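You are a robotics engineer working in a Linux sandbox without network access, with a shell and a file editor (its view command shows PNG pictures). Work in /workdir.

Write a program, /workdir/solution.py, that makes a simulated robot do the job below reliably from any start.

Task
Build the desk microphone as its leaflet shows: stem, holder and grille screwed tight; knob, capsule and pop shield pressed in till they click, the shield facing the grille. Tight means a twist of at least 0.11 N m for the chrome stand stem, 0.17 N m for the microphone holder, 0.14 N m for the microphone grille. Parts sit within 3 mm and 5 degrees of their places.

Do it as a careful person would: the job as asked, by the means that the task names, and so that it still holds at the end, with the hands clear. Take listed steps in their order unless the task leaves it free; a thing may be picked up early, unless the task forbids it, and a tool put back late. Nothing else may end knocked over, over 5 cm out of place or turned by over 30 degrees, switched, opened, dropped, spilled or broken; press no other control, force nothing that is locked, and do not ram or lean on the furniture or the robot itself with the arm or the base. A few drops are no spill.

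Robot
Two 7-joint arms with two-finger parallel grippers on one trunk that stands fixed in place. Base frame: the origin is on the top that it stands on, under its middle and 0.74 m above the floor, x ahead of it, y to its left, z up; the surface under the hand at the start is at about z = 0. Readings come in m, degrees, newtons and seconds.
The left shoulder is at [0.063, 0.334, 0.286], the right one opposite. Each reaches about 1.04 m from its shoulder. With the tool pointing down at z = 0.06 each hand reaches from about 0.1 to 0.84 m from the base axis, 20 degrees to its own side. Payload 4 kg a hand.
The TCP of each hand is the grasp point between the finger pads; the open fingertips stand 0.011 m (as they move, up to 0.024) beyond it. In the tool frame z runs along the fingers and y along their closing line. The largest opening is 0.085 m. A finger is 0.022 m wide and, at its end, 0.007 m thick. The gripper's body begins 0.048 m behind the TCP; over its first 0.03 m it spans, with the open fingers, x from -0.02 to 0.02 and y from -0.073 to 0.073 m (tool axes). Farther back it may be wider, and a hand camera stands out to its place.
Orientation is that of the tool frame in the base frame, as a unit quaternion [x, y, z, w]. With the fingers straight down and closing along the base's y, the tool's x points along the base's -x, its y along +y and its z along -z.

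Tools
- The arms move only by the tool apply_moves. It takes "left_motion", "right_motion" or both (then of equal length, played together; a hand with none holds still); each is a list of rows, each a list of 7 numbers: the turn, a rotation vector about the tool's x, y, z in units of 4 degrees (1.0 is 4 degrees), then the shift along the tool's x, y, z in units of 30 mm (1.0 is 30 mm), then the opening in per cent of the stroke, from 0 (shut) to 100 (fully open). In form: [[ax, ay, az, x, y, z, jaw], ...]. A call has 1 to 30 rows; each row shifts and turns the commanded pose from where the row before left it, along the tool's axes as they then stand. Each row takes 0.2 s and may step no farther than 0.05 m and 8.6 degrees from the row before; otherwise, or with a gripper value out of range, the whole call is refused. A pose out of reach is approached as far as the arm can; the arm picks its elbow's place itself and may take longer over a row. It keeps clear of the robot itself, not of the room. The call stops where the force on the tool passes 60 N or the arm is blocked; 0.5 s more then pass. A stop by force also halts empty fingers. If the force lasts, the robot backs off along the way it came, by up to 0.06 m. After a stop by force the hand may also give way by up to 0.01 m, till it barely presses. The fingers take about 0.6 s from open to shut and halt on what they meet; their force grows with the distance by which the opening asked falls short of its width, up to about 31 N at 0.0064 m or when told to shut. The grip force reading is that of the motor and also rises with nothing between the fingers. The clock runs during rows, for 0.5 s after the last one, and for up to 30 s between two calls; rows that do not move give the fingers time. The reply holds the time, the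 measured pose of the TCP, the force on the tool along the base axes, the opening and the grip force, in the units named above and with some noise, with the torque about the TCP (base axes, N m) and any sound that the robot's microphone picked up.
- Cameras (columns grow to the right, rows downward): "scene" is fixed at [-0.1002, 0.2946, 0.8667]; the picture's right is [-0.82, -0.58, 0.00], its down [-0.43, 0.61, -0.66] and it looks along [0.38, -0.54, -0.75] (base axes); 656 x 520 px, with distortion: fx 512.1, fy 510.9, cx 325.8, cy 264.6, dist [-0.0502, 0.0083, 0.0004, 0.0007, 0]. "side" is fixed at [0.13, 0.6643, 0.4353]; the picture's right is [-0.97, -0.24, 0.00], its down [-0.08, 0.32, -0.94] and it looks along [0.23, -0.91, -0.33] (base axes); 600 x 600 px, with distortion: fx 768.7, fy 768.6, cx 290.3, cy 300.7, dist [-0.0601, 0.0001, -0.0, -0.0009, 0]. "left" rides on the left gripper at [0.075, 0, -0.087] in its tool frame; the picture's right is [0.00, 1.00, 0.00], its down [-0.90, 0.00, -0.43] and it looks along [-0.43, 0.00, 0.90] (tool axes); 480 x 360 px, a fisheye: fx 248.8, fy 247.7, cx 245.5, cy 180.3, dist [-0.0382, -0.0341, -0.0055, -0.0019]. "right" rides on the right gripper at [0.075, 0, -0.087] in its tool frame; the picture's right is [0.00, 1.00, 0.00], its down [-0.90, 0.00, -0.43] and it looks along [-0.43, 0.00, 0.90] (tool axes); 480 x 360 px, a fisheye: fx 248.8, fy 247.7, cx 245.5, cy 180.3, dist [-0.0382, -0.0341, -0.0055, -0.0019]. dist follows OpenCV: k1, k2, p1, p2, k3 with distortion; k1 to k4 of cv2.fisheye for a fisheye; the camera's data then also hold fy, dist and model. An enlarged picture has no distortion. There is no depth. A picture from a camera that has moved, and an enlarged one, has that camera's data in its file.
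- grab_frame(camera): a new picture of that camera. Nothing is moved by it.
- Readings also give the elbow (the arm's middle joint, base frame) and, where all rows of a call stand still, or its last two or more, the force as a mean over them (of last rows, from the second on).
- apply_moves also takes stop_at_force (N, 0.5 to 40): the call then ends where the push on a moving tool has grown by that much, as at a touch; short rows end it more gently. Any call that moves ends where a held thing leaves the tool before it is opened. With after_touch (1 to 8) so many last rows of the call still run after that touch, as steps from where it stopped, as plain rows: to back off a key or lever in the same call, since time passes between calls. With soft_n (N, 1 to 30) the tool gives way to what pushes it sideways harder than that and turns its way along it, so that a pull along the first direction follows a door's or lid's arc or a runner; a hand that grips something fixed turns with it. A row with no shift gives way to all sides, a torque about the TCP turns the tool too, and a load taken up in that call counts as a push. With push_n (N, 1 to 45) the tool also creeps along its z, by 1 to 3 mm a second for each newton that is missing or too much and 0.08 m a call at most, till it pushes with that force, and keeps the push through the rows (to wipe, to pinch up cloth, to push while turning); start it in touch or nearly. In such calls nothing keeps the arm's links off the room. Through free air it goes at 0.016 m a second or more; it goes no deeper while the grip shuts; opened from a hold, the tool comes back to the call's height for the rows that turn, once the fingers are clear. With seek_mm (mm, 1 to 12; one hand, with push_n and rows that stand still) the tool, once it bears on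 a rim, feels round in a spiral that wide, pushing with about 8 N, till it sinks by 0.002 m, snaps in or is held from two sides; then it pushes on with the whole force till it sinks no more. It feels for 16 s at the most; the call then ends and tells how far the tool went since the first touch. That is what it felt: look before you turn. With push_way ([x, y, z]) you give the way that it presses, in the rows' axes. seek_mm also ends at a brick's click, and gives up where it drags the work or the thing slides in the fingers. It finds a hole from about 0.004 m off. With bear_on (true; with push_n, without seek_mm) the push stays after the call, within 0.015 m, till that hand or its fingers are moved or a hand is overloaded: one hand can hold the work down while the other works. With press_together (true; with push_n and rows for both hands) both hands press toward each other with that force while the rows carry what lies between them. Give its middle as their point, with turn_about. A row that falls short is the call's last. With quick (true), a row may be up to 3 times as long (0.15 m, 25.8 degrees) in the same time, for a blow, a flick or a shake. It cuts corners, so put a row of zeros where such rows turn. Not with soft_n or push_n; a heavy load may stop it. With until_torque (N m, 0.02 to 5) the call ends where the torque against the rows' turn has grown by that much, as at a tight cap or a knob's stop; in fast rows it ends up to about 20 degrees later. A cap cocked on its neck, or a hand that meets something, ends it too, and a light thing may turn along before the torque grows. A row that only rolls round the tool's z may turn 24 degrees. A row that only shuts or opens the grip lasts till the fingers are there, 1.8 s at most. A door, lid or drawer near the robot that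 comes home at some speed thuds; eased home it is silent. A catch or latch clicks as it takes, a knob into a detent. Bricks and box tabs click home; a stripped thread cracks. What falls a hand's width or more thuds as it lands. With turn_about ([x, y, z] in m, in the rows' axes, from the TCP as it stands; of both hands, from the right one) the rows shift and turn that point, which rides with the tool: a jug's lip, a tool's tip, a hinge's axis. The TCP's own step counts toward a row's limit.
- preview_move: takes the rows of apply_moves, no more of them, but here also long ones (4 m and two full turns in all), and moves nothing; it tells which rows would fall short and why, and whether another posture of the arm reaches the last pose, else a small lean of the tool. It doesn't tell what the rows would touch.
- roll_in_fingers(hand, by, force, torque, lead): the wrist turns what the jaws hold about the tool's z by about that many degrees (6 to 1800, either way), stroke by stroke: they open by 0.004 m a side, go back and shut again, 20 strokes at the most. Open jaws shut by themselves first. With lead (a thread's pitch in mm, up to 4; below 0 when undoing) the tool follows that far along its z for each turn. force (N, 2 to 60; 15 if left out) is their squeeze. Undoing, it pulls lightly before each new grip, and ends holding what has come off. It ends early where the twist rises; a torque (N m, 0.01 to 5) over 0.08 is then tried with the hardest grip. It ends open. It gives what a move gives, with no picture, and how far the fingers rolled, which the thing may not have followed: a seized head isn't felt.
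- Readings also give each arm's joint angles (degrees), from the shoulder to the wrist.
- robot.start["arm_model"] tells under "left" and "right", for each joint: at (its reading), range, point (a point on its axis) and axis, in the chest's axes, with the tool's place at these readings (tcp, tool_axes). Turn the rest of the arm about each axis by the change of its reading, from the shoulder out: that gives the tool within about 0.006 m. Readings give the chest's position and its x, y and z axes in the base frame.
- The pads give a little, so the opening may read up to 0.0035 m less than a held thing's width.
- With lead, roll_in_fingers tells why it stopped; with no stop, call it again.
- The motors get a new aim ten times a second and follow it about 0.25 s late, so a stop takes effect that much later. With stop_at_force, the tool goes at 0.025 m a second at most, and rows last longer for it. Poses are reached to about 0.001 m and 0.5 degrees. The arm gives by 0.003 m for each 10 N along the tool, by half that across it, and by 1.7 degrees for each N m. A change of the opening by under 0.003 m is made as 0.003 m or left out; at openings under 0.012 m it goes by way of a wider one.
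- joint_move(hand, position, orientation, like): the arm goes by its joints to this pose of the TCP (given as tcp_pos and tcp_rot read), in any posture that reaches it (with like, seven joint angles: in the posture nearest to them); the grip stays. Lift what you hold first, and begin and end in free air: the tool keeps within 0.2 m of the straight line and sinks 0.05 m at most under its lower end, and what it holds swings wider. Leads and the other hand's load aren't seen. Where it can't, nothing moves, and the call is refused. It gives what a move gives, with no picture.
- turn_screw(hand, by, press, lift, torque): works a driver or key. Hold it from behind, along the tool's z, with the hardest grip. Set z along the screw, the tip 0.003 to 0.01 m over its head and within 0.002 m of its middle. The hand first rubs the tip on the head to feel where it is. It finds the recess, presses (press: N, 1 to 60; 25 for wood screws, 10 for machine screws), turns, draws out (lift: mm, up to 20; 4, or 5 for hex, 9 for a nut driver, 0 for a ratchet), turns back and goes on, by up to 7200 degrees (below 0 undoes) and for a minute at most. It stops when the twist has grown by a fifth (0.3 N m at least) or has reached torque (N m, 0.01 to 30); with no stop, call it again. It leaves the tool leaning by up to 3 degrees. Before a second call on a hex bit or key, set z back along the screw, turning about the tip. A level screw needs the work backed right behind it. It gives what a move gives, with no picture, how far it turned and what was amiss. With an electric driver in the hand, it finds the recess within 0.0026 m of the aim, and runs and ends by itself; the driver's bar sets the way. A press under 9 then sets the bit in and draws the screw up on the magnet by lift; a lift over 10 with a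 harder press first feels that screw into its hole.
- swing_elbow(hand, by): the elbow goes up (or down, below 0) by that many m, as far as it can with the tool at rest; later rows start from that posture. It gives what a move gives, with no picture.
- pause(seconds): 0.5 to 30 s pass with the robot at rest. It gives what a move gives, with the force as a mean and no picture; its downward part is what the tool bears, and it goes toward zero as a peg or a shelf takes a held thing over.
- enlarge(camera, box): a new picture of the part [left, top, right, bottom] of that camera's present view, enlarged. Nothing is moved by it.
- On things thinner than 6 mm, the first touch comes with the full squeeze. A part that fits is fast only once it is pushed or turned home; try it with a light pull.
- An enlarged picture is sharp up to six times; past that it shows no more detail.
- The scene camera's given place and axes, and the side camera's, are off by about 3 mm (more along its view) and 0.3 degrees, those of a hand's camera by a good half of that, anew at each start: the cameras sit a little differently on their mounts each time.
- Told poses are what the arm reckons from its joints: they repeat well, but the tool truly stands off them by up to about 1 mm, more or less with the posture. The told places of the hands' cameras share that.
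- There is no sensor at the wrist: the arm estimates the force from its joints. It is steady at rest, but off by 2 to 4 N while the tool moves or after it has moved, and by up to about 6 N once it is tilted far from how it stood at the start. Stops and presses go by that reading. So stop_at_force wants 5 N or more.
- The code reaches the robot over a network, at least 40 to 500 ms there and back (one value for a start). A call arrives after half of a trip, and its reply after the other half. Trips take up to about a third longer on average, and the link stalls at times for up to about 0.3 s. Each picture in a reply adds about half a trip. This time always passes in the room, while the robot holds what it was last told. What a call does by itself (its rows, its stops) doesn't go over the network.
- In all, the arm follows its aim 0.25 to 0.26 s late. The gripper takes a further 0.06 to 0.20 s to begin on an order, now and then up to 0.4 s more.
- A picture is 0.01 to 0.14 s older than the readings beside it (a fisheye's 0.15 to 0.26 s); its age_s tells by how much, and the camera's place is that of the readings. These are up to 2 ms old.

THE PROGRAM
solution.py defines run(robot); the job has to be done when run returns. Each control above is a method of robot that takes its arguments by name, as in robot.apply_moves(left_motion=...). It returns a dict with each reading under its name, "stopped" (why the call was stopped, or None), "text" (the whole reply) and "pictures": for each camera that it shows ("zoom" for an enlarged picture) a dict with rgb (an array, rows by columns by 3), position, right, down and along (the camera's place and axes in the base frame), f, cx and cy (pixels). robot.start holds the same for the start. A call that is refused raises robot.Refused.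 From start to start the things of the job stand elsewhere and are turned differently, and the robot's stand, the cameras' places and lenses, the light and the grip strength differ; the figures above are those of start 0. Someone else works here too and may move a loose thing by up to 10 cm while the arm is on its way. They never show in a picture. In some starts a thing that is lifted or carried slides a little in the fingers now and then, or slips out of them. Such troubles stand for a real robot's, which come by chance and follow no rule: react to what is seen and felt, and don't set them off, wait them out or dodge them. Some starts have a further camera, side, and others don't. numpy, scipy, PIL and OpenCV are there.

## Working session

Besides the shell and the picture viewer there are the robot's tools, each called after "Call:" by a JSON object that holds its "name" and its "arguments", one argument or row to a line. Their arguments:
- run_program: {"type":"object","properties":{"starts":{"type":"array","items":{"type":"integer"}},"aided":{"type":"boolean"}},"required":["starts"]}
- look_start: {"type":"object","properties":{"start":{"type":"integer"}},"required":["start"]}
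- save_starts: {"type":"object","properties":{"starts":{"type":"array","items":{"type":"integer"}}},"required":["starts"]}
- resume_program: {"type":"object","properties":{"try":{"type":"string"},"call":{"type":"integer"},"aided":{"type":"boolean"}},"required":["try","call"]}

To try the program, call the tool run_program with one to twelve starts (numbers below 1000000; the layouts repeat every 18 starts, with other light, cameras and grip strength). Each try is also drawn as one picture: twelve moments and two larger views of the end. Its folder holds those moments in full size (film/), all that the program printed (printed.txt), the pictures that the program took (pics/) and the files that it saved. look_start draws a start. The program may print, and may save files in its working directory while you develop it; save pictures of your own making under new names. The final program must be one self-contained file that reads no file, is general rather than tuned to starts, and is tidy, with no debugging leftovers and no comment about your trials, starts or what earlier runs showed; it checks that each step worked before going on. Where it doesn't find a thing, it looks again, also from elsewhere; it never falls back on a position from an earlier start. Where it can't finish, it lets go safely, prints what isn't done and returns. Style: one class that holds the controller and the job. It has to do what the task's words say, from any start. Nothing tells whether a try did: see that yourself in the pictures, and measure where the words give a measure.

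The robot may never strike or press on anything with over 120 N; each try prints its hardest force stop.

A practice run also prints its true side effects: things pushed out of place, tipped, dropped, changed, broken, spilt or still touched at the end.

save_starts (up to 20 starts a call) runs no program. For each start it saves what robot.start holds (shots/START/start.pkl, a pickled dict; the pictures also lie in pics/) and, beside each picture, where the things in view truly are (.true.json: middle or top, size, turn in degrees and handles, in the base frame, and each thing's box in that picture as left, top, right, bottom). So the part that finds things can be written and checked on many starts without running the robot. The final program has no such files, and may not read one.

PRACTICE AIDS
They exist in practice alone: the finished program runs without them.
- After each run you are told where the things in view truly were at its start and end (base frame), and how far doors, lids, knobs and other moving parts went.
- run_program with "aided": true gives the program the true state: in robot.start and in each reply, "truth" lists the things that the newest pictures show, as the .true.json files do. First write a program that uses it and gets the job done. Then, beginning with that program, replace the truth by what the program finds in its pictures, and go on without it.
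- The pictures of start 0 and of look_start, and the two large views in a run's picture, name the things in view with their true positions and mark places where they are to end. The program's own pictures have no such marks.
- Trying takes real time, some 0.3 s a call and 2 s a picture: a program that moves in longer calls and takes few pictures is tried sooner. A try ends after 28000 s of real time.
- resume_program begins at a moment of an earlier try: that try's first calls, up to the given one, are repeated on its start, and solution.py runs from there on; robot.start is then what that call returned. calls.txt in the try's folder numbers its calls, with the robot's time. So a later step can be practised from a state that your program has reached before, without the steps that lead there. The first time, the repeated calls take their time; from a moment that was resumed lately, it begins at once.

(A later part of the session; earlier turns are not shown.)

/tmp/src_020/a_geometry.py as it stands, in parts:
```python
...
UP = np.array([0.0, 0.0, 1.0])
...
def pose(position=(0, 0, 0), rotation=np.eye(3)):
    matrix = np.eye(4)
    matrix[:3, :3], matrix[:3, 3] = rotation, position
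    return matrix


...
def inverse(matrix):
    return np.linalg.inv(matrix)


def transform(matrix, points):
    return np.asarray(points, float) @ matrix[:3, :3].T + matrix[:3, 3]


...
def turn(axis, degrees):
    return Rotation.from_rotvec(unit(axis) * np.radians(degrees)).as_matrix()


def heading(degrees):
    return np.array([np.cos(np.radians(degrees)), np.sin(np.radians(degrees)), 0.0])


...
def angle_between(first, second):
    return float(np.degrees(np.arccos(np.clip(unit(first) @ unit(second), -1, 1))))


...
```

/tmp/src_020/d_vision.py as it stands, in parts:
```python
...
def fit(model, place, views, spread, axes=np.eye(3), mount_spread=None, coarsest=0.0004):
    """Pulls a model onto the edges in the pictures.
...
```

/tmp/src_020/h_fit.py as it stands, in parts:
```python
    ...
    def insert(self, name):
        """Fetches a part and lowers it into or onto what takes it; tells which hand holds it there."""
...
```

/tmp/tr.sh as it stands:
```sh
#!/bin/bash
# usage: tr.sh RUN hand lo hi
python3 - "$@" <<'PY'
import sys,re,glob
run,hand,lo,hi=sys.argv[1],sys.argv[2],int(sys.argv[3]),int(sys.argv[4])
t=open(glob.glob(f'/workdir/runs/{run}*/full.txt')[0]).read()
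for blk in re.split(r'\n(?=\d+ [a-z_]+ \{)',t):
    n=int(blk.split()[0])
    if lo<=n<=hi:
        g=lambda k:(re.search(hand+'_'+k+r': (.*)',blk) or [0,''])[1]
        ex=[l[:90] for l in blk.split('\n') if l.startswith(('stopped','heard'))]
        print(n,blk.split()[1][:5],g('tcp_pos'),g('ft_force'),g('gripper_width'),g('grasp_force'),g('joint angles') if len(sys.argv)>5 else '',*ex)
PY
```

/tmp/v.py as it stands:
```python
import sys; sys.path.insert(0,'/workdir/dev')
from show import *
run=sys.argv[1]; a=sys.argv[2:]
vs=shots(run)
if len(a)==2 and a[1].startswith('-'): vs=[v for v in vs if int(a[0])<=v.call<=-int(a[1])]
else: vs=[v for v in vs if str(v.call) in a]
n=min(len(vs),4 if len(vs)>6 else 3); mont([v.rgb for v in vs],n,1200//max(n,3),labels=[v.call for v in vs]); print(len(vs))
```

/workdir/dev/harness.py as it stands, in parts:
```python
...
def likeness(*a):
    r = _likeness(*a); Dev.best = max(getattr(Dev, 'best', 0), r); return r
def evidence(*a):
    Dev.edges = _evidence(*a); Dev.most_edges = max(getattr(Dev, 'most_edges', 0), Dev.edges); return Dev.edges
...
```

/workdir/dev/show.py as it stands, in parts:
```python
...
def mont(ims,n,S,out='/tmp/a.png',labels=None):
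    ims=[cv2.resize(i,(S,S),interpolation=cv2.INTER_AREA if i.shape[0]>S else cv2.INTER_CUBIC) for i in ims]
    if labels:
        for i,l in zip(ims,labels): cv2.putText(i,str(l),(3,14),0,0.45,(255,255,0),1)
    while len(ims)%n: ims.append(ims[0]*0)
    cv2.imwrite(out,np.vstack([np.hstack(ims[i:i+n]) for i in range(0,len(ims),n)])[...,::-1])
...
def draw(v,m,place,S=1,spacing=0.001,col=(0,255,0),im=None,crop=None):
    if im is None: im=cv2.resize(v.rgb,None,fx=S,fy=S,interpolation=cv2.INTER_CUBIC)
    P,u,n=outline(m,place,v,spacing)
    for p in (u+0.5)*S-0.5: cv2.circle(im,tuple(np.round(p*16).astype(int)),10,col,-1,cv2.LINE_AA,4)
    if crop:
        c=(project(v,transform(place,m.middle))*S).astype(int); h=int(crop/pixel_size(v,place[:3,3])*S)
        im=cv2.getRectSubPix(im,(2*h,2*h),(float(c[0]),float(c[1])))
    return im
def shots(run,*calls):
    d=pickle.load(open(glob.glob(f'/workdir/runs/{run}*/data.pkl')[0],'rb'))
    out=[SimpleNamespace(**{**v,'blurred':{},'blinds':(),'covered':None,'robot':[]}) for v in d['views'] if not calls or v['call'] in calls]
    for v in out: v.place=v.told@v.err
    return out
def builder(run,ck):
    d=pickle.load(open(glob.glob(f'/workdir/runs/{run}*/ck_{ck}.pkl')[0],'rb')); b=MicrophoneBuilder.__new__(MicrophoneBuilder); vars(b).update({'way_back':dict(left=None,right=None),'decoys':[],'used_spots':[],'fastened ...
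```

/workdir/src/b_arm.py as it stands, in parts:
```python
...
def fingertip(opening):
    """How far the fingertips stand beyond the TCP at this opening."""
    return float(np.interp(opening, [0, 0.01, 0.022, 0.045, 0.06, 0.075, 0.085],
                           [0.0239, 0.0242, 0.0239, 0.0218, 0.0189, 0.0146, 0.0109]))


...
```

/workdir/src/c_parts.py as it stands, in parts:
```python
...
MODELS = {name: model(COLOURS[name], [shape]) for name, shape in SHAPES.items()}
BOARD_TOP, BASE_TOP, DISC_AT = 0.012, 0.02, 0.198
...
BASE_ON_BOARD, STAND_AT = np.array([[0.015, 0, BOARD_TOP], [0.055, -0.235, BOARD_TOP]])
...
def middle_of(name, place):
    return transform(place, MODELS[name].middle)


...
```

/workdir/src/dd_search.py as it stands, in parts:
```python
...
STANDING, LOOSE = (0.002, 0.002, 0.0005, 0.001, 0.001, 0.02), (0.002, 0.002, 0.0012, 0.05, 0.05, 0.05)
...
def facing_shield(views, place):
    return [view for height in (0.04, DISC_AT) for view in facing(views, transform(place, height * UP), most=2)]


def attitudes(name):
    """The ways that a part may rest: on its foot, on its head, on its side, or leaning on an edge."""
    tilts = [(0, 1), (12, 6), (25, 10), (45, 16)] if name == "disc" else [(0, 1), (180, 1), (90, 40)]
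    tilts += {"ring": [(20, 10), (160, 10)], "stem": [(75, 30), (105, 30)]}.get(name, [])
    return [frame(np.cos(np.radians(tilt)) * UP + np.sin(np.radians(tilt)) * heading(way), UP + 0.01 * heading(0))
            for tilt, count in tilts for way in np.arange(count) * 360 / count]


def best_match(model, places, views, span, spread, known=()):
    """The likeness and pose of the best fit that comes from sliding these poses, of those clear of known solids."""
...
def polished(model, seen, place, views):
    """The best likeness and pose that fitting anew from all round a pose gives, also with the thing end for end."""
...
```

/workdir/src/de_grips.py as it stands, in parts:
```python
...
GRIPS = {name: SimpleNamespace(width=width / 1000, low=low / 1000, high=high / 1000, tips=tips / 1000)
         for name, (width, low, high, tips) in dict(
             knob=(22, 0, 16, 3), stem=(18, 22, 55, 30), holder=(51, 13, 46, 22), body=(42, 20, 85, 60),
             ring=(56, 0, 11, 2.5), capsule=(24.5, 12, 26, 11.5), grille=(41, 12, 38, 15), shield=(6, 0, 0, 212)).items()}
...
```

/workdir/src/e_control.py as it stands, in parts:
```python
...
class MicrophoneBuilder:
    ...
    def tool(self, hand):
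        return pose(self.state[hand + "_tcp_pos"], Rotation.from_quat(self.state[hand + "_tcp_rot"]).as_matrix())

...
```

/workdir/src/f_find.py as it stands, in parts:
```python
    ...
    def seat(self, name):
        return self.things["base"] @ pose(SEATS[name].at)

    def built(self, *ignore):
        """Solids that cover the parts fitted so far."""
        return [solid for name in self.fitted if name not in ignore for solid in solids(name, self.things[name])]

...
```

View /tmp/a.png

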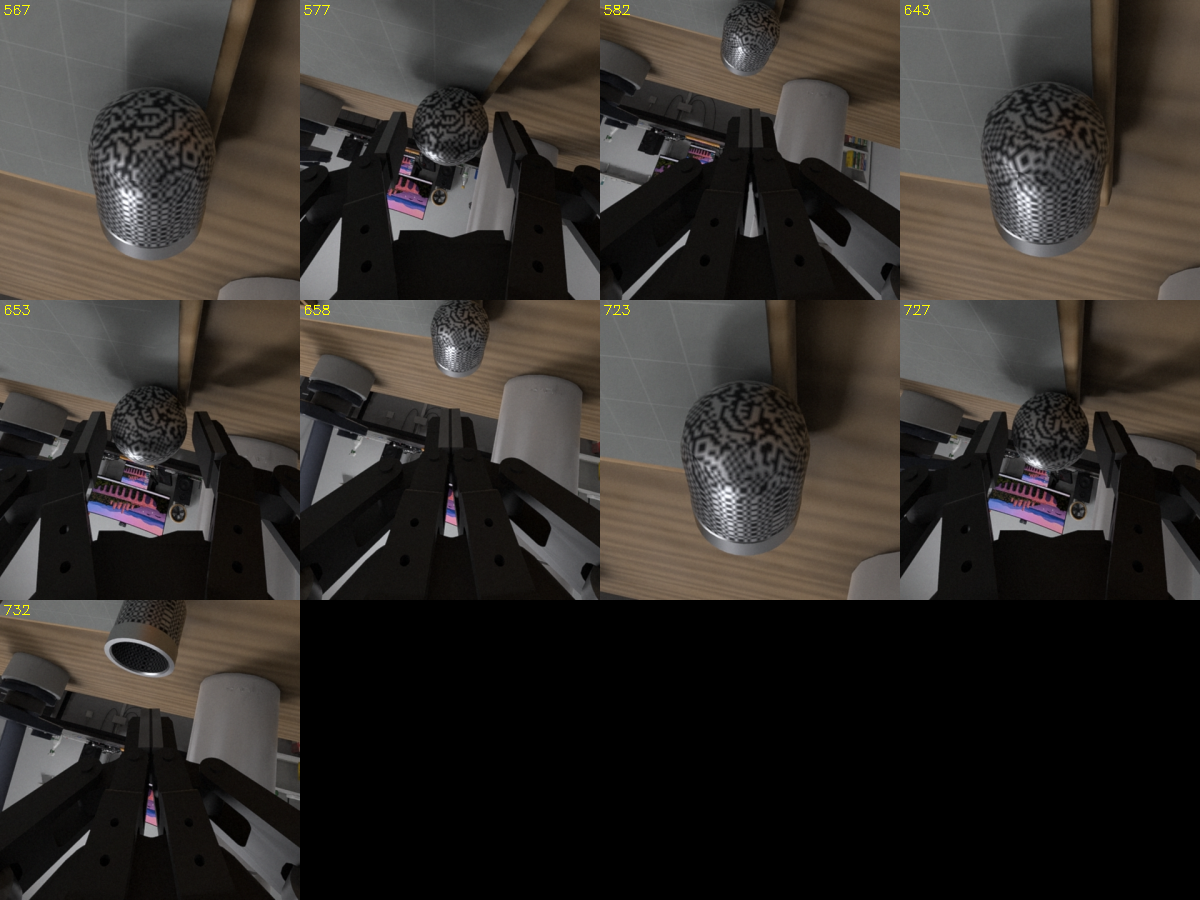

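```bash
cd /workdir; cat > /tmp/b2.py <<'E'
import sys; sys.path.insert(0,'/workdir/dev')
from show import *
def held(run,ex,take,close,name,start):
    vs=shots(run,*ex); m=MODELS[name]
    best=(0,None)
    for rot in attitudes(name):
        pass
    seen,pl=best_match(m,[pose(start-rot@m.middle,rot) for rot in attitudes(name)],vs,0.006,LOOSE)
    seen,pl=polished(m,seen,pl,vs)
    v=shots(run,close)[0]; P=inverse(v.tool)@pl
    print(run,close,'seen %.2f'%seen,'foot',P[:3,3]*1000,'axis',P[:3,2],'mid',middle_of(name,P)*1000,'roll %.0f'%(angle_between(v.tool[:3,1],UP)-90), 'tip',fingertip(GRIPS[name].width))
held('024_start12',(555,560,561),567,577,'grille',np.array([.22115,-.23173,.03342]))
held('024_start12',(631,632,627,628,626,643),643,653,'grille',np.array([.20678,-.23383,.03393]))
held('024_start12',(712,713,723),723,727,'grille',np.array([.19774,-.24064,.03346]))
E
python3 /tmp/b2.py; grep -h "load grille" runs/02[0-4]*/log.txt | awk -F'axis' '{print}' | grep -v "axis \[ *-\?0\.\|axis \[ *-\?1\." | cut -c1-110 | awk 'NR%2==1' | head -30; grep -B3 -A2 "FAILED" runs/024_start15/log.txt runs/024_start14/log.txt runs/024_start9/log.txt runs/024_start17/log.txt -h | cut -c1-170
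```

```text
024_start12 577 seen 0.54 foot [-17.048   0.271  33.039] axis [ 0.706  0.001 -0.708] mid [ 1.319  0.296 14.636] roll 15 tip 0.022165217391304348
024_start12 653 seen 0.52 foot [-18.176   1.375  33.148] axis [ 0.707  0.004 -0.707] mid [ 0.213  1.481 14.767] roll 15 tip 0.022165217391304348
024_start12 727 seen 0.44 foot [-19.668   1.752  30.908] axis [ 0.703 -0.006 -0.711] mid [-1.39   1.605 12.417] roll 15 tip 0.022165217391304348
[642 1218s] load grille seen 0.68 foot [-12.07  -0.06  28.16] axis [40.82 -0.01] moved 0.74 mm 0.4 deg w 41.6
[444 943s] load grille seen 0.57 foot [17.88  0.25 -7.14] axis [-40.34  -0.14] moved 0.54 mm 0.4 deg w 41.4
[490 1029s] load grille seen 0.71 foot [-17.3    0.18  29.15] axis [40.55  0.01] moved 0.85 mm 0.1 deg w 41.1
[497 972s] load grille seen 0.60 foot [26.11 -0.16 17.62] axis [-57.29   0.12] moved 0.69 mm 0.3 deg w 42.2
[539 1032s] load grille seen 0.60 foot [-17.15   0.19  29.11] axis [40.61  0.01] moved 1.15 mm 0.0 deg w 42.2
[536 1004s] load grille seen 0.63 foot [-19.35   0.19  26.24] axis [50.21 -0.  ] moved 2.14 mm 1.3 deg w 41.0
[436 847s] load grille seen 0.72 foot [-18.19   0.28  32.88] axis [40.02  0.01] moved 2.94 mm 0.7 deg w 41.5
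[617 1230s] load grille seen 0.68 foot [17.76 -0.06 29.45] axis [-40.08  -0.05] moved 0.59 mm 0.7 deg w 41.3
[620 1181s] load grille seen 0.70 foot [14.66  0.18 32.21] axis [-39.82  -0.15] moved 0.43 mm 1.3 deg w 41.2
[549 1126s] load grille seen 0.76 foot [-16.6    0.03  28.83] axis [40.46  0.01] moved 1.66 mm 0.2 deg w 41.5
[595 1206s] load grille seen 0.72 foot [ 6.71  0.   35.31] axis [-13.79   0.01] moved 0.80 mm 1.1 deg w 41.3
[628 1259s] load grille seen 0.63 foot [ 6.81  0.02 35.46] axis [-13.4    0.02] moved 0.68 mm 1.3 deg w 40.5
[674 1327s] load grille seen 0.65 foot [ 5.53  0.02 35.44] axis [-13.26   0.08] moved 1.79 mm 1.5 deg w 41.3
[713 1387s] load grille seen 0.63 foot [ 6.55  0.03 36.09] axis [-13.77   0.02] moved 0.10 mm 1.0 deg w 41.5
[754 1450s] load grille seen 0.61 foot [ 6.28  0.11 37.4 ] axis [-14.89  -0.02] moved 1.46 mm 0.1 deg w 42.0
[795 1512s] load grille seen 0.63 foot [ 6.74  0.03 35.75] axis [-13.43   0.06] moved 0.84 mm 1.4 deg w 42.0
[830 1568s] load grille seen 0.67 foot [ 6.82  0.05 35.27] axis [-13.56  -0.  ] moved 1.11 mm 1.1 deg w 41.3
[906 1707s] load grille seen 0.69 foot [ 7.04  0.01 35.02] axis [-13.73  -0.01] moved 1.49 mm 1.0 deg w 42.0
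[948 1770s] load grille seen 0.62 foot [ 6.03  0.11 36.92] axis [-15.3   0. ] moved 0.84 mm 0.4 deg w 41.5
[983 1826s] load grille seen 0.64 foot [ 6.6   0.05 35.68] axis [-13.82  -0.02] moved 0.41 mm 1.2 deg w 40.8
[1022 1886s] load grille seen 0.64 foot [ 6.95  0.07 35.24] axis [-13.58   0.06] moved 0.97 mm 1.2 deg w 40.8
[1064 1951s] load grille seen 0.64 foot [ 6.23  0.06 34.69] axis [-13.58  -0.  ] moved 1.32 mm 1.3 deg w 41.5
[1109 2019s] load grille seen 0.72 foot [ 6.77  0.03 35.79] axis [-14.18  -0.04] moved 0.61 mm 0.7 deg w 40.8
[1148 2079s] load grille seen 0.65 foot [ 7.39  0.03 34.19] axis [-13.95   0.01] moved 0.60 mm 1.1 deg w 41.3
[1183 2135s] load grille seen 0.62 foot [ 6.69 -0.01 34.93] axis [-13.56   0.02] moved 1.27 mm 1.4 deg w 41.5
[1266 2260s] load grille seen 0.65 foot [ 6.45  0.01 35.06] axis [-13.64   0.02] moved 0.89 mm 1.2 deg w 42.0
[1313 2330s] load grille seen 0.61 foot [ 5.42  0.12 37.12] axis [-14.69  -0.04] moved 1.47 mm 0.2 deg w 42.0
[1355 2396s] load grille seen 0.62 foot [ 5.72  0.03 35.59] axis [-13.43   0.04] moved 1.30 mm 1.4 deg w 41.5
[1397 2462s] load grille seen 0.66 foot [ 5.83  0.07 34.76] axis [-13.63   0.04] moved 1.33 mm 1.2 deg w 40.8
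[1439 2526s] load grille seen 0.65 foot [ 6.78 -0.02 34.46] axis [-13.58   0.04] moved 1.43 mm 1.2 deg w 41.3
[522 1070s] load grille seen 0.73 foot [-18.11  -0.08  30.12] axis [40.95 -0.  ] moved 0.13 mm 0.0 deg w 40.8
[542 1100s] examine grille True seen 0.58 [370.43 177.79  38.47] tilt 0.0 
[544 1108s] take grille right None slant 0 w 41/53
   FAILED: a part slipped out of the fingers
[559 1125s] ck trouble559
[563 1129s] look_round None
--
[564 1132s] load grille seen 0.75 foot [-16.76   0.02  28.74] axis [40.66  0.  ] moved 0.18 mm 0.1 deg w 41.6
[590 1175s] examine grille True seen 0.53 [269.75 238.41  38.13] tilt 0.0 
[592 1182s] take grille right None slant 0 w 41/53
   FAILED: the pads did not close on the grille
[600 1192s] ck trouble600
[602 1194s] look_round None
--
[415 870s] entered True [-1.87 -0.32 -1.26] [1.8, 0.3, 1.6]
[424 883s] on seat ring seen 0.71 [-0.61 -0.07  0.28] tilt 0.5 yaw -0.0
[424 883s] ck ring
   FAILED: no camera can get near the capsule
[435 904s] ck trouble435
[435 904s] look_round None
--
[54 135s] ck survey
[67 156s] examine knob True seen 0.69 [ 291.66 -271.43    8.52] tilt 0.0 
[69 162s] take knob left None slant 0 w 22/34
   FAILED: the pads did not close on the knob
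[77 172s] ck trouble77
[79 175s] look_round None
```

```bash
cd /workdir; grep -h -A8 "FAILED" runs/024_start14/log.txt runs/024_start17/log.txt runs/024_start9/log.txt | grep -v "ck \|look_round" | cut -c1-200; grep "^4[23][0-9] " runs/024_start9/calls.txt | tr '\n' ';'; bash /tmp/tr.sh 024_start9 right 425 435 j;  bash /tmp/tr.sh 024_start9 left 425 435 j
```

```text
   FAILED: the pads did not close on the grille
[627 1242s] found {'shield': [329, -235, 128], 'grille': [320, 168, 39]}
[640 1286s] on seat grille seen 0.23
[649 1299s] examine grille True seen 0.57 [320.55 168.69  37.78] tilt 0.0 
[656 1322s] take grille right None slant 0 w 41/53
[673 1340s] load grille seen 0.70 foot [ 0.46  0.19 35.16] axis [ 0.93 -0.02] moved 1.77 mm 1.0 deg w 40.7
[679 1348s] load grille seen 0.68 foot [ 0.47  0.17 34.74] axis [ 1.59 -0.01] moved 0.42 mm 0.7 deg w 40.7
--
   FAILED: the pads did not close on the knob
[107 233s] found {'shield': [376, -181, 129], 'ring': [225, 212, 16], 'body': [314, 243, 57], 'knob': [199, -303, 8], 'capsule': [427, -158, 24], 'holder': [365, 327, 35], 'grille': [274, -141, 31], '
[122 271s] on seat knob seen 0.03
[138 302s] examine knob True seen 0.77 [ 199.97 -301.97    8.39] tilt 0.0 
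[140 308s] take knob left None slant 0 w 22/34
[151 321s] load knob seen 0.77 foot [-0.63  0.42 26.33] axis [-0.02  0.01] moved 0.88 mm 0.1 deg w 22.0
[156 330s] load knob seen 0.78 foot [-0.6   0.48 26.12] axis [ 0.18 -0.  ] moved 0.22 mm 0.2 deg w 22.0
--
   FAILED: no camera can get near the capsule
[462 961s] found {'shield': [376, -381, 129], 'capsule': [160, -333, 12], 'grille': [380, -509, 21]}
[476 985s] on seat capsule seen 0.05
[490 1014s] examine capsule True seen 0.57 [ 158.69 -334.33   14.05] tilt 0.0 
[495 1035s] take capsule left 0 slant 15 w 24/37
[506 1046s] load capsule seen 0.53 foot [ 4.65  0.01 32.99] axis [-13.35   0.07] moved 0.72 mm 1.5 deg w 24.0
[512 1054s] load capsule seen 0.50 foot [ 4.47 -0.01 32.91] axis [-12.66   0.06] moved 0.20 mm 0.7 deg w 24.0
420 876.1 s pause;421 876.2 s enlarge;422 881.6 s joint_move;423 882.7 s pause;424 882.7 s enlarge;425 887.7 s joint_move;426 890.7 s joint_move;427 891.5 s apply_moves;428 892.8 s apply_moves;429 896.6 s joint_move;430 898.8 s joint_move;431 901.1 s joint_move;432 902.5 s apply_moves;433 903.6 s pause;434 903.6 s enlarge;435 903.7 s enlarge;436 915.4 s joint_move;437 916.4 s pause;438 916.5 s enlarge;439 916.6 s enlarge;425 joint [0.3975, -0.4329, 0.3246] [0.4, 1.5, -1.7] 0.0852 0.1 [-13.9, 6.1, 4.0, 96.7, -0.8, 77.1, -116.9]
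426 joint [0.1992, -0.6602, 0.4] [1.9, 1.1, -1.1] 0.0852 0.0 [-64.3, 6.0, 3.5, 83.1, -0.4, 91.1, -112.3]
427 apply [0.1995, -0.66, 0.3996] [1.9, 1.1, -1.0] 0.0852 0.0 [-64.2, 6.0, 3.5, 83.1, -0.4, 91.1, -112.3]
428 apply [0.1996, -0.6599, 0.3997] [1.9, 1.2, -1.2] 0.0852 0.0 [-64.2, 6.0, 3.5, 83.1, -0.4, 91.1, -112.3]
429 joint [0.1995, -0.66, 0.3997] [1.7, 1.2, -1.1] 0.0852 0.1 [-64.2, 6.0, 3.5, 83.1, -0.4, 91.1, -112.3]
430 joint [0.1994, -0.66, 0.3997] [1.8, 1.2, -1.1] 0.0852 0.0 [-64.2, 6.0, 3.5, 83.1, -0.4, 91.0, -112.3]
431 joint [0.1995, -0.66, 0.3997] [1.8, 1.2, -1.1] 0.0852 0.1 [-64.2, 6.0, 3.5, 83.1, -0.4, 91.1, -112.3]
432 apply [0.1995, -0.6599, 0.3997] [1.8, 1.2, -1.1] 0.0852 0.0 [-64.2, 6.0, 3.5, 83.1, -0.4, 91.1, -112.3]
433 pause [0.1996, -0.66, 0.3997] [1.8, 1.2, -1.1] 0.0852 0.1 [-64.2, 6.0, 3.5, 83.1, -0.4, 91.1, -112.3]
434 enlar     
435 enlar     
425 joint [0.2003, 0.6602, 0.4002] [0.7, -0.5, 1.2] 0.0848 0.1 [-62.4, 5.8, 5.5, 83.3, -0.5, 90.8, 7.9]
426 joint [0.2002, 0.6603, 0.4002] [0.6, -0.7, 1.2] 0.0848 0.1 [-62.4, 5.8, 5.5, 83.3, -0.5, 90.8, 7.9]
427 apply [0.2002, 0.6603, 0.4002] [0.7, -0.7, 1.1] 0.0848 0.1 [-62.4, 5.8, 5.5, 83.3, -0.5, 90.8, 7.9]
428 apply [0.1995, 0.66, 0.4799] [2.0, -2.3, 0.7] 0.0848 0.1 [-61.9, 7.3, 6.6, 66.8, -0.9, 105.7, 8.3]
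429 joint [0.5598, 0.2845, 0.5398] [0.2, -0.8, 0.4] 0.0848 0.1 [5.9, 21.1, 0.3, 38.2, 1.1, 105.7, -35.2]
430 joint [0.5245, -0.0744, 0.4104] [0.9, -1.5, 0.1] 0.0848 0.0 [41.2, 43.0, -0.3, 23.8, 1.0, 105.8, -56.2]
431 joint [0.2172, -0.3339, 0.2401] [0.8, -1.8, -0.3] 0.0848 0.1 [76.4, 63.8, -0.9, 11.7, 0.7, 104.4, -76.7]
432 apply [0.2178, -0.3343, 0.121] [1.2, -2.4, 0.9] 0.0848 0.0 [76.1, 62.3, -1.2, 37.2, 0.9, 80.5, -76.9]
433 pause [0.2177, -0.3342, 0.1207] [1.2, -1.8, 1.6] 0.0848 0.1 [76.1, 62.2, -1.2, 37.3, 0.9, 80.4, -76.9]
434 enlar     
435 enlar     
```

```bash
cd /workdir; cat > /tmp/sum.py <<'E'
import sys,re,glob
for f in sorted(glob.glob(f'/workdir/runs/{sys.argv[1]}*/log.txt')):
    t=open(f).read(); L=t.split('\n')
    takes=re.findall(r'take (\w+) (\w)\w+ (\w+)',t)
    s=''; last=None
    for n,h,k in takes:
        s+=(' '+n[:2]+':' if n!=last else ',')+h+{'None':''}.get(k,k); last=n
    low=min([float(x) for x in re.findall(r'examine \w+ True seen ([\d.]+)',t)]+[9]); lo2=min([float(x) for x in re.findall(r'load \w+ seen ([\d.]+)',t)]+[9])
    print(f.split('/')[-2],s,'| ex %.2f ld %.2f'%(low,lo2),'seek',len(re.findall('seek_mm',t)),'noenter',t.count('entered False'),'exF',len(re.findall(r'examine \w+ False',t)),'ref',t.count('REFUSED'),'rolled',[int(float(x)) for x in re.findall(r"torque': [\d.]+\} ([\d.-]+) STOP: \S",t)], [l[:60] for l in L if 'STOP:' in l and not re.search("stop_at_force|push_n|roll_in",l)])
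E
python3 /tmp/sum.py 024
```

```text
024_start10  kn:r90,r0,l st:l90,l0,l ho:r bo:r ri:l0,l ca:l0,l gr:r0,r sh:r | ex 0.39 ld 0.39 seek 5 noenter 1 exF 0 ref 0 rolled [346, 352, 509] []
024_start12  kn:l st:l90,l0,l ho:r bo:r ri:r0,r ca:r0,r gr:r0,r0,r0,r90,r0,r,r sh:r | ex 0.55 ld 0.41 seek 2 noenter 0 exF 3 ref 0 rolled [335, 322, 626] []
024_start13  kn:r0,r st:r90,r0,r0,r,r ho:r bo:r ri:r ca:l gr:r0,r sh:r | ex 0.41 ld 0.37 seek 0 noenter 0 exF 0 ref 0 rolled [312, 332, 432] []
024_start14  kn:l st:r0,r ho:r bo:r ri:r0,r ca:l gr:r90,r0,r,r sh:r | ex 0.45 ld 0.41 seek 0 noenter 0 exF 0 ref 0 rolled [322, 322, 482] []
024_start15  kn:l st:l0,l ho:r bo:l0,r ri:r ca:l gr:r0,r,r sh:r | ex 0.47 ld 0.49 seek 1 noenter 0 exF 0 ref 0 rolled [325, 321, 450] []
024_start16  kn:l st:l0,l ho:l bo:l0,l,l ri:r ca:l90,l0,l gr:r0,r sh:r | ex 0.42 ld 0.36 seek 2 noenter 0 exF 0 ref 4 rolled [341, 341, 502] []
024_start17  kn:l,l st:r90,r0,r ho:l bo:l,l,l,l ri:r ca:r0,r gr:r0,r sh:r | ex 0.43 ld 0.39 seek 2 noenter 0 exF 0 ref 0 rolled [312, 335, 2] []
024_start9  kn:l st:r0,r ho:r bo:l0,r ri:r ca:l0,l gr:r0,r sh:r | ex 0.52 ld 0.46 seek 2 noenter 0 exF 0 ref 0 rolled [332, 342, 596] []
```

```bash
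cd /workdir; grep -n "body\|roll_in\|holding\|grille" runs/024_start17/log.txt | grep -v "found\|ck " | cut -c1-235 | tail -42; echo; grep -n "body\|REFUSED" runs/024_start16/log.txt | grep -v "found\|ck " | cut -c1-200
```

```text
40:[306 639s] roll_in_fingers {'hand': 'right', 'by': 720, 'lead': 2.0, 'force': 15, 'torque': 0.1595} 720.0 STOP:  []
41:[307 668s] roll_in_fingers {'hand': 'right', 'by': 720, 'lead': 2.0, 'force': 15, 'torque': 0.1595} 312.0 STOP: the twist at the wrist rose to the torque asked for []
52:[363 806s] roll_in_fingers {'hand': 'left', 'by': 720, 'lead': 2.0, 'force': 15, 'torque': 0.2465} 720.0 STOP:  []
53:[364 848s] roll_in_fingers {'hand': 'left', 'by': 720, 'lead': 2.0, 'force': 15, 'torque': 0.2465} 335.0 STOP: the twist at the wrist rose to the torque asked for []
56:[382 877s] examine body True seen 0.55 [312.54 241.45  58.16] tilt 0.0 
57:[384 885s] take body left None slant 0 w 42/54
58:[401 904s] load body seen 0.78 foot [ 0.52  0.55 81.13] axis [ 0.34 -0.12] moved 1.20 mm 0.2 deg w 42.0
59:[408 916s] load body seen 0.77 foot [ 0.73  0.58 81.19] axis [ 0.2  -0.15] moved 0.22 mm 0.1 deg w 42.0
60:[409 916s] seat body [0.1  0.06 0.49] seen 0.74
64:[431 955s] on seat body seen 0.32
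65:[444 978s] examine body True seen 0.57 [335.4   52.28 149.44] tilt 0.2 
66:[446 987s] take body left None slant 0 w 42/54
67:[457 1001s] load body seen 0.77 foot [-0.84  0.58 81.86] axis [ 0.22 -0.19] moved 1.06 mm 0.3 deg w 42.0
68:[460 1004s] load body seen 0.78 foot [-0.83  0.69 81.85] axis [ 0.22 -0.26] moved 0.11 mm 0.1 deg w 42.0
69:[461 1004s] seat body [ 0.15 -0.13  0.1 ] seen 0.71
73:[483 1043s] on seat body seen 0.33
74:[496 1066s] examine body True seen 0.57 [335.34  52.25 149.2 ] tilt 0.1 
75:[498 1075s] take body left None slant 0 w 42/54
76:[509 1089s] load body seen 0.79 foot [-0.2   0.59 81.56] axis [ 0.08 -0.16] moved 0.86 mm 0.3 deg w 41.6
77:[512 1092s] load body seen 0.78 foot [-0.18  0.65 81.56] axis [ 0.08 -0.2 ] moved 0.06 mm 0.0 deg w 41.6
78:[513 1092s] seat body [ 0.26 -0.13  0.52] seen 0.73
82:[529 1124s] on seat body seen 0.31
83:[542 1148s] examine body True seen 0.56 [335.43  52.46 148.88] tilt 0.3 
84:[544 1157s] take body left None slant 0 w 42/54
85:[555 1170s] load body seen 0.76 foot [-0.44  0.67 81.79] axis [ 0.09 -0.27] moved 1.06 mm 0.3 deg w 41.6
86:[558 1174s] load body seen 0.78 foot [-0.42  0.8  81.75] axis [ 0.1  -0.36] moved 0.14 mm 0.1 deg w 41.6
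87:[559 1174s] seat body [0.19 0.18 0.52] seen 0.74
91:[572 1198s] on seat body seen 0.34 [-0.02  0.28  0.46] tilt 0.2 yaw 0.0
123:[736 1477s] examine grille True seen 0.57 [ 274.11 -141.45   33.7 ] tilt 89.1 
124:[740 1493s] take grille right 0 slant 44 w 41/53
125:[751 1506s] load grille seen 0.74 foot [-17.65  -0.01  29.95] axis [40.96 -0.  ] moved 0.75 mm 0.5 deg w 40.7
126:[769 1541s] load grille seen 0.80 foot [-16.04   0.04  31.42] axis [34.43  0.  ] moved 2.18 mm 8.7 deg w 40.5
127:[791 1575s] examine grille True seen 0.57 [ 349.37 -350.49   26.29] tilt 0.0 
128:[793 1582s] take grille right None slant 0 w 41/53
129:[806 1598s] load grille seen 0.71 foot [ 0.8   0.05 36.01] axis [ 0.75 -0.04] moved 1.44 mm 0.7 deg w 41.6
130:[814 1610s] load grille seen 0.64 foot [ 0.77  0.07 35.76] axis [ 1.27 -0.04] moved 0.25 mm 0.5 deg w 41.6
131:[815 1610s] seat grille [-0.43 -0.46  0.66] seen 0.66
135:[820 1681s] roll_in_fingers {'hand': 'right', 'by': 720, 'lead': 2.0, 'force': 15, 'torque': 0.203} 720.0 STOP:  []
137:[835 1703s] holding [336.2  59.8 166. ] [-0.18 -0.98 -0.  ] -0.9999990008442863 [0.1, -1.5, 0.7] 0.0412
138:[836 1767s] roll_in_fingers {'hand': 'right', 'by': 720, 'lead': 2.0, 'force': 15, 'torque': 0.203} 720.0 STOP:  []
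139:[837 1779s] roll_in_fingers {'hand': 'right', 'by': 720, 'lead': 2.0, 'force': 15, 'torque': 0.203} 2.0 STOP: the twist at the wrist rose to the torque asked for []
140:[849 1802s] on seat grille seen 0.67 [ 0.1  -0.27  2.11] tilt 0.2 yaw 0.0

47:[275 678s] examine body True seen 0.71 [488.24 340.34  20.81] tilt 89.7 
48:[282 702s] take body left 0 slant 33 w 42/54
49:[299 722s] load body seen 0.71 foot [-26.53  -0.08  30.72] axis [49.61  0.46] moved 0.43 mm 0.5 deg w 41.6
50:[316 755s] load body seen 0.70 foot [-26.3   -0.28  30.85] axis [49.53  0.57] moved 0.33 mm 0.2 deg w 41.6
51:[341 807s] examine body True seen 0.54 [370.19 139.87  58.74] tilt 0.0 
52:[343 817s] take body left None slant 0 w 42/54
53:[360 837s] load body seen 0.76 foot [-2.11 -0.11 82.27] axis [0.41 0.01] moved 1.71 mm 0.4 deg w 41.9
54:[365 844s] load body seen 0.74 foot [-1.88 -0.1  82.35] axis [ 0.24 -0.  ] moved 0.25 mm 0.2 deg w 41.9
55:[366 844s] seat body [ 0.17 -0.17  0.28] seen 0.73
59:[388 882s] on seat body seen 0.32
60:[401 905s] examine body True seen 0.63 [335.25   1.23 149.54] tilt 0.1 
61:[403 914s] take body left None slant 0 w 42/54
62:[420 934s] load body seen 0.75 foot [-0.56 -0.32 81.69] axis [0.16 0.18] moved 0.93 mm 0.2 deg w 41.9
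63:[423 937s] load body seen 0.74 foot [-0.58 -0.39 81.67] axis [0.17 0.22] moved 0.07 mm 0.0 deg w 41.9
64:[424 937s] seat body [ 0.19 -0.12  0.29] seen 0.71
68:[440 969s] on seat body seen 0.33 [ 0.47  0.16 -0.16] tilt 0.2 yaw 0.0
```

```bash
cd /workdir; cat > /tmp/b3.py <<'E'
import sys; sys.path.insert(0,'/workdir/dev')
from show import *
b=builder('024_start17','body'); vs=[v for v in shots('024_start17') if 416<=v.call<=444]; print([v.call for v in vs])
m=MODELS['body']; seat=b.seat('body'); ims=[]
vs=[v for v in vs if v.f>0]
for v in vs:
    v.blinds=b.built('body'); p=fit(m,seat,[v],LOOSE)
    print(v.call,'ev %.2f like %.2f'%(evidence(m,p,[v]),likeness(m,p,[v])), (v.place[:3,3]-middle_of('body',seat))*1000)
    ims.append(draw(v,m,p))
mont(ims,4,300,labels=[v.call for v in vs])
E
python3 /tmp/b3.py; grep -h "on seat [a-z]* seen [0-9.]* \[" runs/02[0-4]*/log.txt | sed 's/\[ */[/g' | awk '{n=$5; s=$7; gsub(/\]/,"",$10); r=$10; if(!(n in lo)||s<lo[n])lo[n]=s; if(!(n in a)||r+0<a[n])a[n]=r+0; if(!(n in b)||r+0>b[n])b[n]=r+0; c[n]++} END{for(n in lo)print n,c[n],"min seen",lo[n],"rise",a[n],b[n]}'; grep -h "on seat [a-z]* seen [0-9.]*$" runs/02[0-4]*/log.txt | awk '{if($7>m[$5])m[$5]=$7} END{for(n in m)print "absent",n,m[n]}'
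```

```text
[425, 428, 431, 435, 436, 439, 440, 443, 444]
425 ev 0.66 like 0.47 [ 76.288   1.906 214.724]
428 ev 0.64 like 0.25 [  2.64  -74.725 214.313]
431 ev 0.64 like 0.35 [-74.186  -1.477 214.614]
435 ev 0.64 like 0.35 [-74.186  -1.477 214.614]
436 ev 0.65 like 0.27 [-74.186  -1.477 214.614]
439 ev 0.64 like 0.24 [  2.644 -74.317 214.012]
440 ev 0.63 like 0.19 [  2.644 -74.317 214.012]
443 ev 0.66 like 0.46 [ 76.292   1.81  214.321]
444 ev 0.56 like 0.36 [ 76.292   1.81  214.321]
capsule 18 min seen 0.53 rise 0.06 1.15
body 19 min seen 0.33 rise -0.74 0.51
grille 18 min seen 0.59 rise -0.04 2.11
ring 18 min seen 0.65 rise -0.62 1.3
shield 18 min seen 0.52 rise -1.87 -0.62
holder 20 min seen 0.71 rise -0.42 0.97
knob 21 min seen 0.69 rise -1.33 0.57
stem 20 min seen 0.60 rise -0.91 0.71
absent capsule 0.05
absent body 0.33
absent grille 0.28
absent ring 0.09
absent shield 0.17
absent knob 0.04
absent stem 0.11
```

View /tmp/a.png

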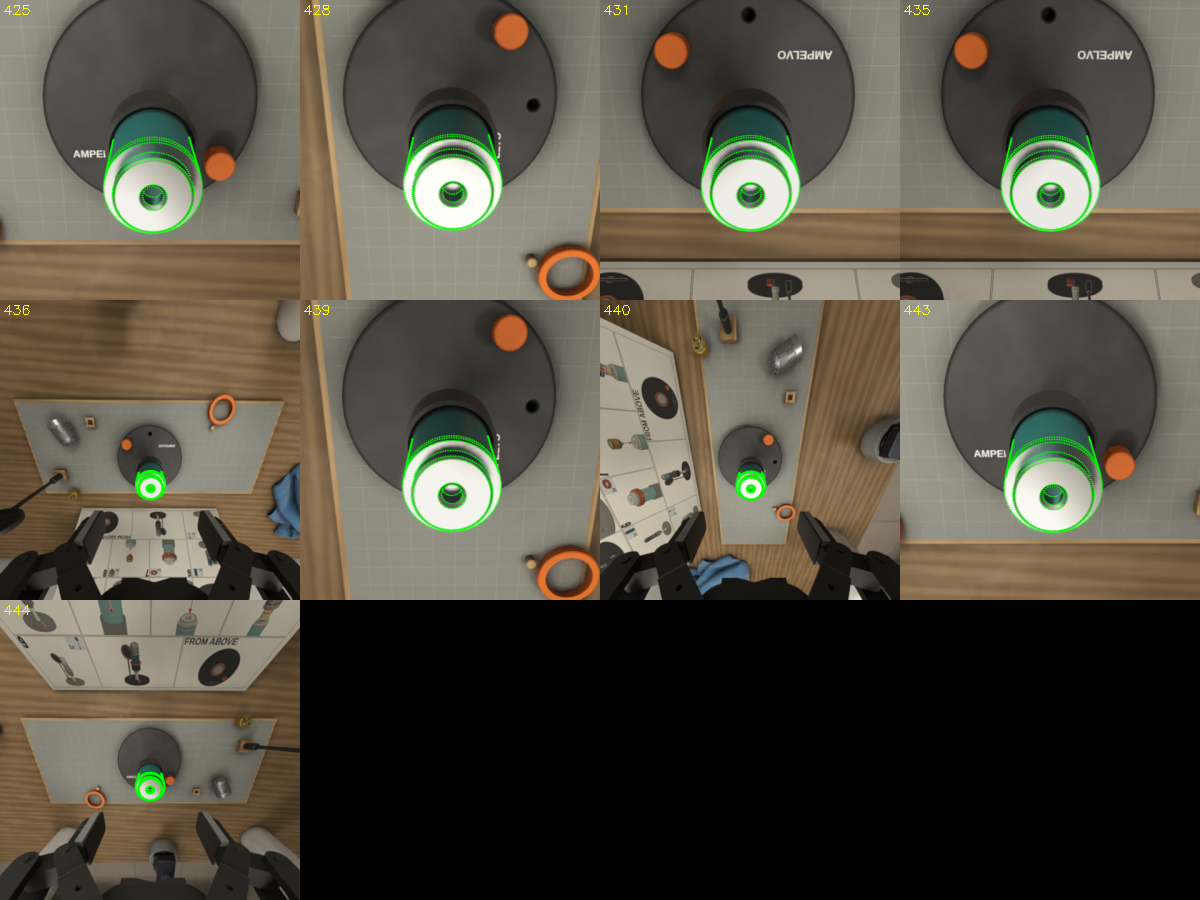

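```bash
cd /workdir; grep -h "REFUSED" runs/024_start16/log.txt | cut -c1-260; grep -h -B6 -A5 "entered False" runs/024_start10/log.txt | cut -c1-170; grep -h -A2 "examine [a-z]* False" runs/024_start12/log.txt | cut -c1-250
```

```text
[459 1017s] REFUSED joint_move it found no way there; nothing moved
[460 1020s] REFUSED joint_move it found no way there; nothing moved
[461 1021s] REFUSED joint_move it found no way there; nothing moved
[462 1023s] REFUSED joint_move it found no way there; nothing moved
[904 2133s] apply_moves {'stop_at_force': 5}  STOP: stopped in row 8 (right hand): the force on the tool changed by as much as was asked []
[906 2152s] apply_moves {'push_n': 10, 'seek_mm': 3}  STOP:  []
[906 2152s] bore 10 [-0.02  0.32  6.95] [1.85 0.56 6.25] [-0.5, 2.5, 7.8]
[910 2174s] apply_moves {'push_n': 14, 'seek_mm': 3}  STOP:  []
[910 2174s] bore 14 [ 2.18 -0.18  6.35] [ 2.7  -0.43  5.94] [0.0, 1.9, 6.2]
[914 2178s] load shield seen 0.42 foot [  5.14  -1.17 235.63] axis [-1.52 -0.  ] moved 3.05 mm 0.5 deg w 6.0
[914 2178s] entered False [0.67 1.96 6.03] [0.2, 1.9, 2.5]
[918 2184s] load shield seen 0.51 foot [  7.    -0.43 235.64] axis [-1.52  0.  ] moved 2.00 mm 0.0 deg w 6.0
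[921 2190s] apply_moves {'stop_at_force': 5}  STOP: stopped in row 8 (right hand): the force on the tool changed by as much as was asked []
[925 2195s] load shield seen 0.63 foot [  5.83  -0.31 241.2 ] axis [-1.52  0.  ] moved 1.32 mm 0.0 deg w 6.0
[926 2195s] seat shield [-0.13 -0.23  0.14] seen 0.70
[930 2203s] ck shieldover
[1016 2173s] examine shield False seen 0.26 [ 322.7  -184.56  130.04] tilt 1.7 ['shield']
[1016 2173s] look_round shield
[1041 2227s] found {'shield': [276, 49, 122]}
[1054 2273s] examine shield False seen 0.25 [276.06  48.56 122.35] tilt 139.6 ['shield', 'shield']
[1054 2273s] look_round shield
[1087 2323s] found {'shield': [269, 79, 126]}
[1101 2384s] examine shield False seen 0.22 [268.91  79.08 126.05] tilt 140.7 ['shield', 'shield', 'shield']
[1101 2384s] look_round shield
[1134 2435s] found {'shield': [320, -185, 128]}
```

```bash
cd /workdir; tail -22 runs/024_start12/log.txt | cut -c1-170; python3 /tmp/v.py 024_start12 1003 -1016; cp /tmp/a.png /tmp/a1.png; python3 /tmp/v.py 024_start12 1135 -1160
```

```text
[1054 2273s] examine shield False seen 0.25 [276.06  48.56 122.35] tilt 139.6 ['shield', 'shield']
[1054 2273s] look_round shield
[1087 2323s] found {'shield': [269, 79, 126]}
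[1101 2384s] examine shield False seen 0.22 [268.91  79.08 126.05] tilt 140.7 ['shield', 'shield', 'shield']
[1101 2384s] look_round shield
[1134 2435s] found {'shield': [320, -185, 128]}
[1144 2478s] examine shield True seen 0.61 [ 317.99 -176.83  128.74] tilt 6.0 
[1148 2488s] take shield right None slant 6 w 6/18
[1159 2502s] load shield seen 0.79 foot [ -1.59  -1.1  236.1 ] axis [0.31 0.  ] moved 1.19 mm 0.0 deg w 5.9
[1165 2511s] load shield seen 0.71 foot [ -1.53  -1.51 236.1 ] axis [0.31 0.  ] moved 0.41 mm 0.0 deg w 5.9
[1168 2517s] apply_moves {'stop_at_force': 5}  STOP: stopped in row 12 (right hand): the force on the tool changed by as much as was asked []
[1172 2522s] load shield seen 0.70 foot [ -1.66  -1.45 236.  ] axis [0.31 0.  ] moved 0.15 mm 0.0 deg w 5.9
[1173 2522s] seat shield [0.21 0.28 0.1 ] seen 0.70
[1180 2532s] ck shieldover
[1182 2536s] apply_moves {'stop_at_force': 5}  STOP: stopped in row 9 (right hand): the force on the tool changed by as much as was asked []
[1183 2538s] entered True [ 0.06 -0.28  0.3 ] [-0.7, -0.2, 1.5]
[1184 2540s] bore 12 [ 0.06 -0.28  0.3 ] [0.26 0.42 0.1 ] [-1.5, -1.7, 11.5]
[1185 2542s] apply_moves {'push_n': 18}  STOP:  ['heard: snap']
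[1185 2542s] bore 18 [0.26 0.42 0.1 ] [ 0.06  0.52 -1.2 ] [-2.0, -3.4, 17.2]
[1199 2563s] on seat shield seen 0.54 [-0.71 -0.67 -0.77] tilt 0.2 yaw -0.0
[1199 2563s] ck shield
[1199 2563s] ck trouble1199
7
7
```

View /tmp/a1.png

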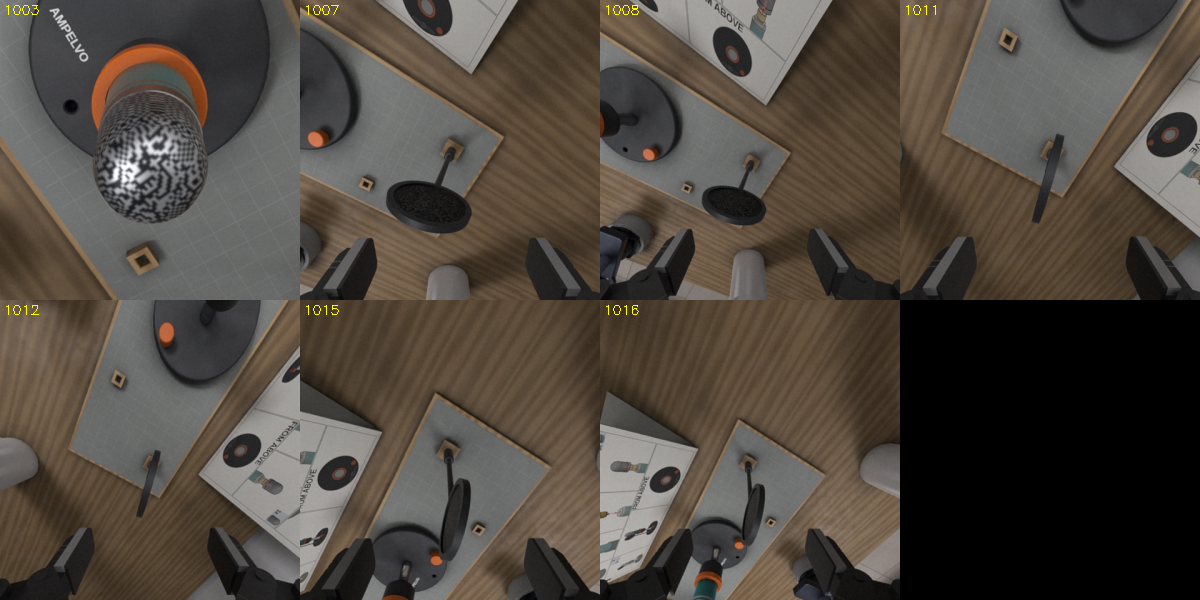

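```bash
cd /workdir; grep -o "^\[[0-9]* [0-9]*s\] found {'shield': [^]]*\]" runs/024_start12/log.txt; cat > /tmp/b4.py <<'E'
import sys,time; sys.path.insert(0,'/workdir/dev')
from show import *
b=builder('024_start12','capsule'); foot=b.things['board']@pose(STAND_AT); print(b.things['shield'])
vs=shots('024_start12'); m=MODELS['shield']
def search(views):
    best=(0,None)
    for lean in (0,3,6):
        for way in range(0,360,45) if lean else [0]:
            p=fit(m,foot@pose(rotation=turn(heading(way),lean)),views,(0.003,0.003,0.0015,0.03,0.03,0.15),foot[:3,:3],coarsest=0.001)
            best=max(best,(likeness(m,p,views),p),key=score)
    return best
for lo,hi in ((1,30),(585,610),(661,690),(735,765),(898,927),(1007,1016),(1017,1041),(1135,1144)):
    w=facing_shield([v for v in vs if lo<=v.call<=hi],foot); t=time.time(); s,p=search(w)
    print(lo,len(w),'%.2f'%s,transform(p,DISC_AT*UP)*1000,'tilt %.1f'%angle_between(p[:3,2],UP),'%.1fs'%(time.time()-t))
E
python3 /tmp/b4.py
```

```text
[610 1299s] found {'shield': [320, -180, 128]
[690 1431s] found {'shield': [322, -187, 130]
[765 1581s] found {'shield': [319, -185, 128]
[927 1862s] found {'shield': [323, -185, 130]
[1041 2227s] found {'shield': [276, 49, 122]
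[1087 2323s] found {'shield': [269, 79, 126]
[1134 2435s] found {'shield': [320, -185, 128]
[[ 1.    -0.013  0.022  0.326]
 [ 0.013  1.     0.026 -0.186]
 [-0.023 -0.026  0.999  0.01 ]
 [ 0.     0.     0.     1.   ]]
1 4 0.53 [ 329.952 -175.834  209.836] tilt 3.4 1.9s
585 3 0.65 [ 315.364 -174.326  208.144] tilt 4.7 1.1s
661 4 0.67 [ 315.526 -174.599  208.974] tilt 4.7 1.5s
735 3 0.56 [ 314.839 -173.546  207.288] tilt 4.7 1.1s
898 4 0.56 [ 315.062 -174.215  209.049] tilt 4.7 1.9s
1007 4 0.62 [ 311.95  -170.843  209.418] tilt 6.0 2.1s
1017 3 0.67 [ 312.201 -170.79   207.561] tilt 6.0 1.2s
1135 4 0.61 [ 311.952 -170.888  209.31 ] tilt 6.0 2.0s
```

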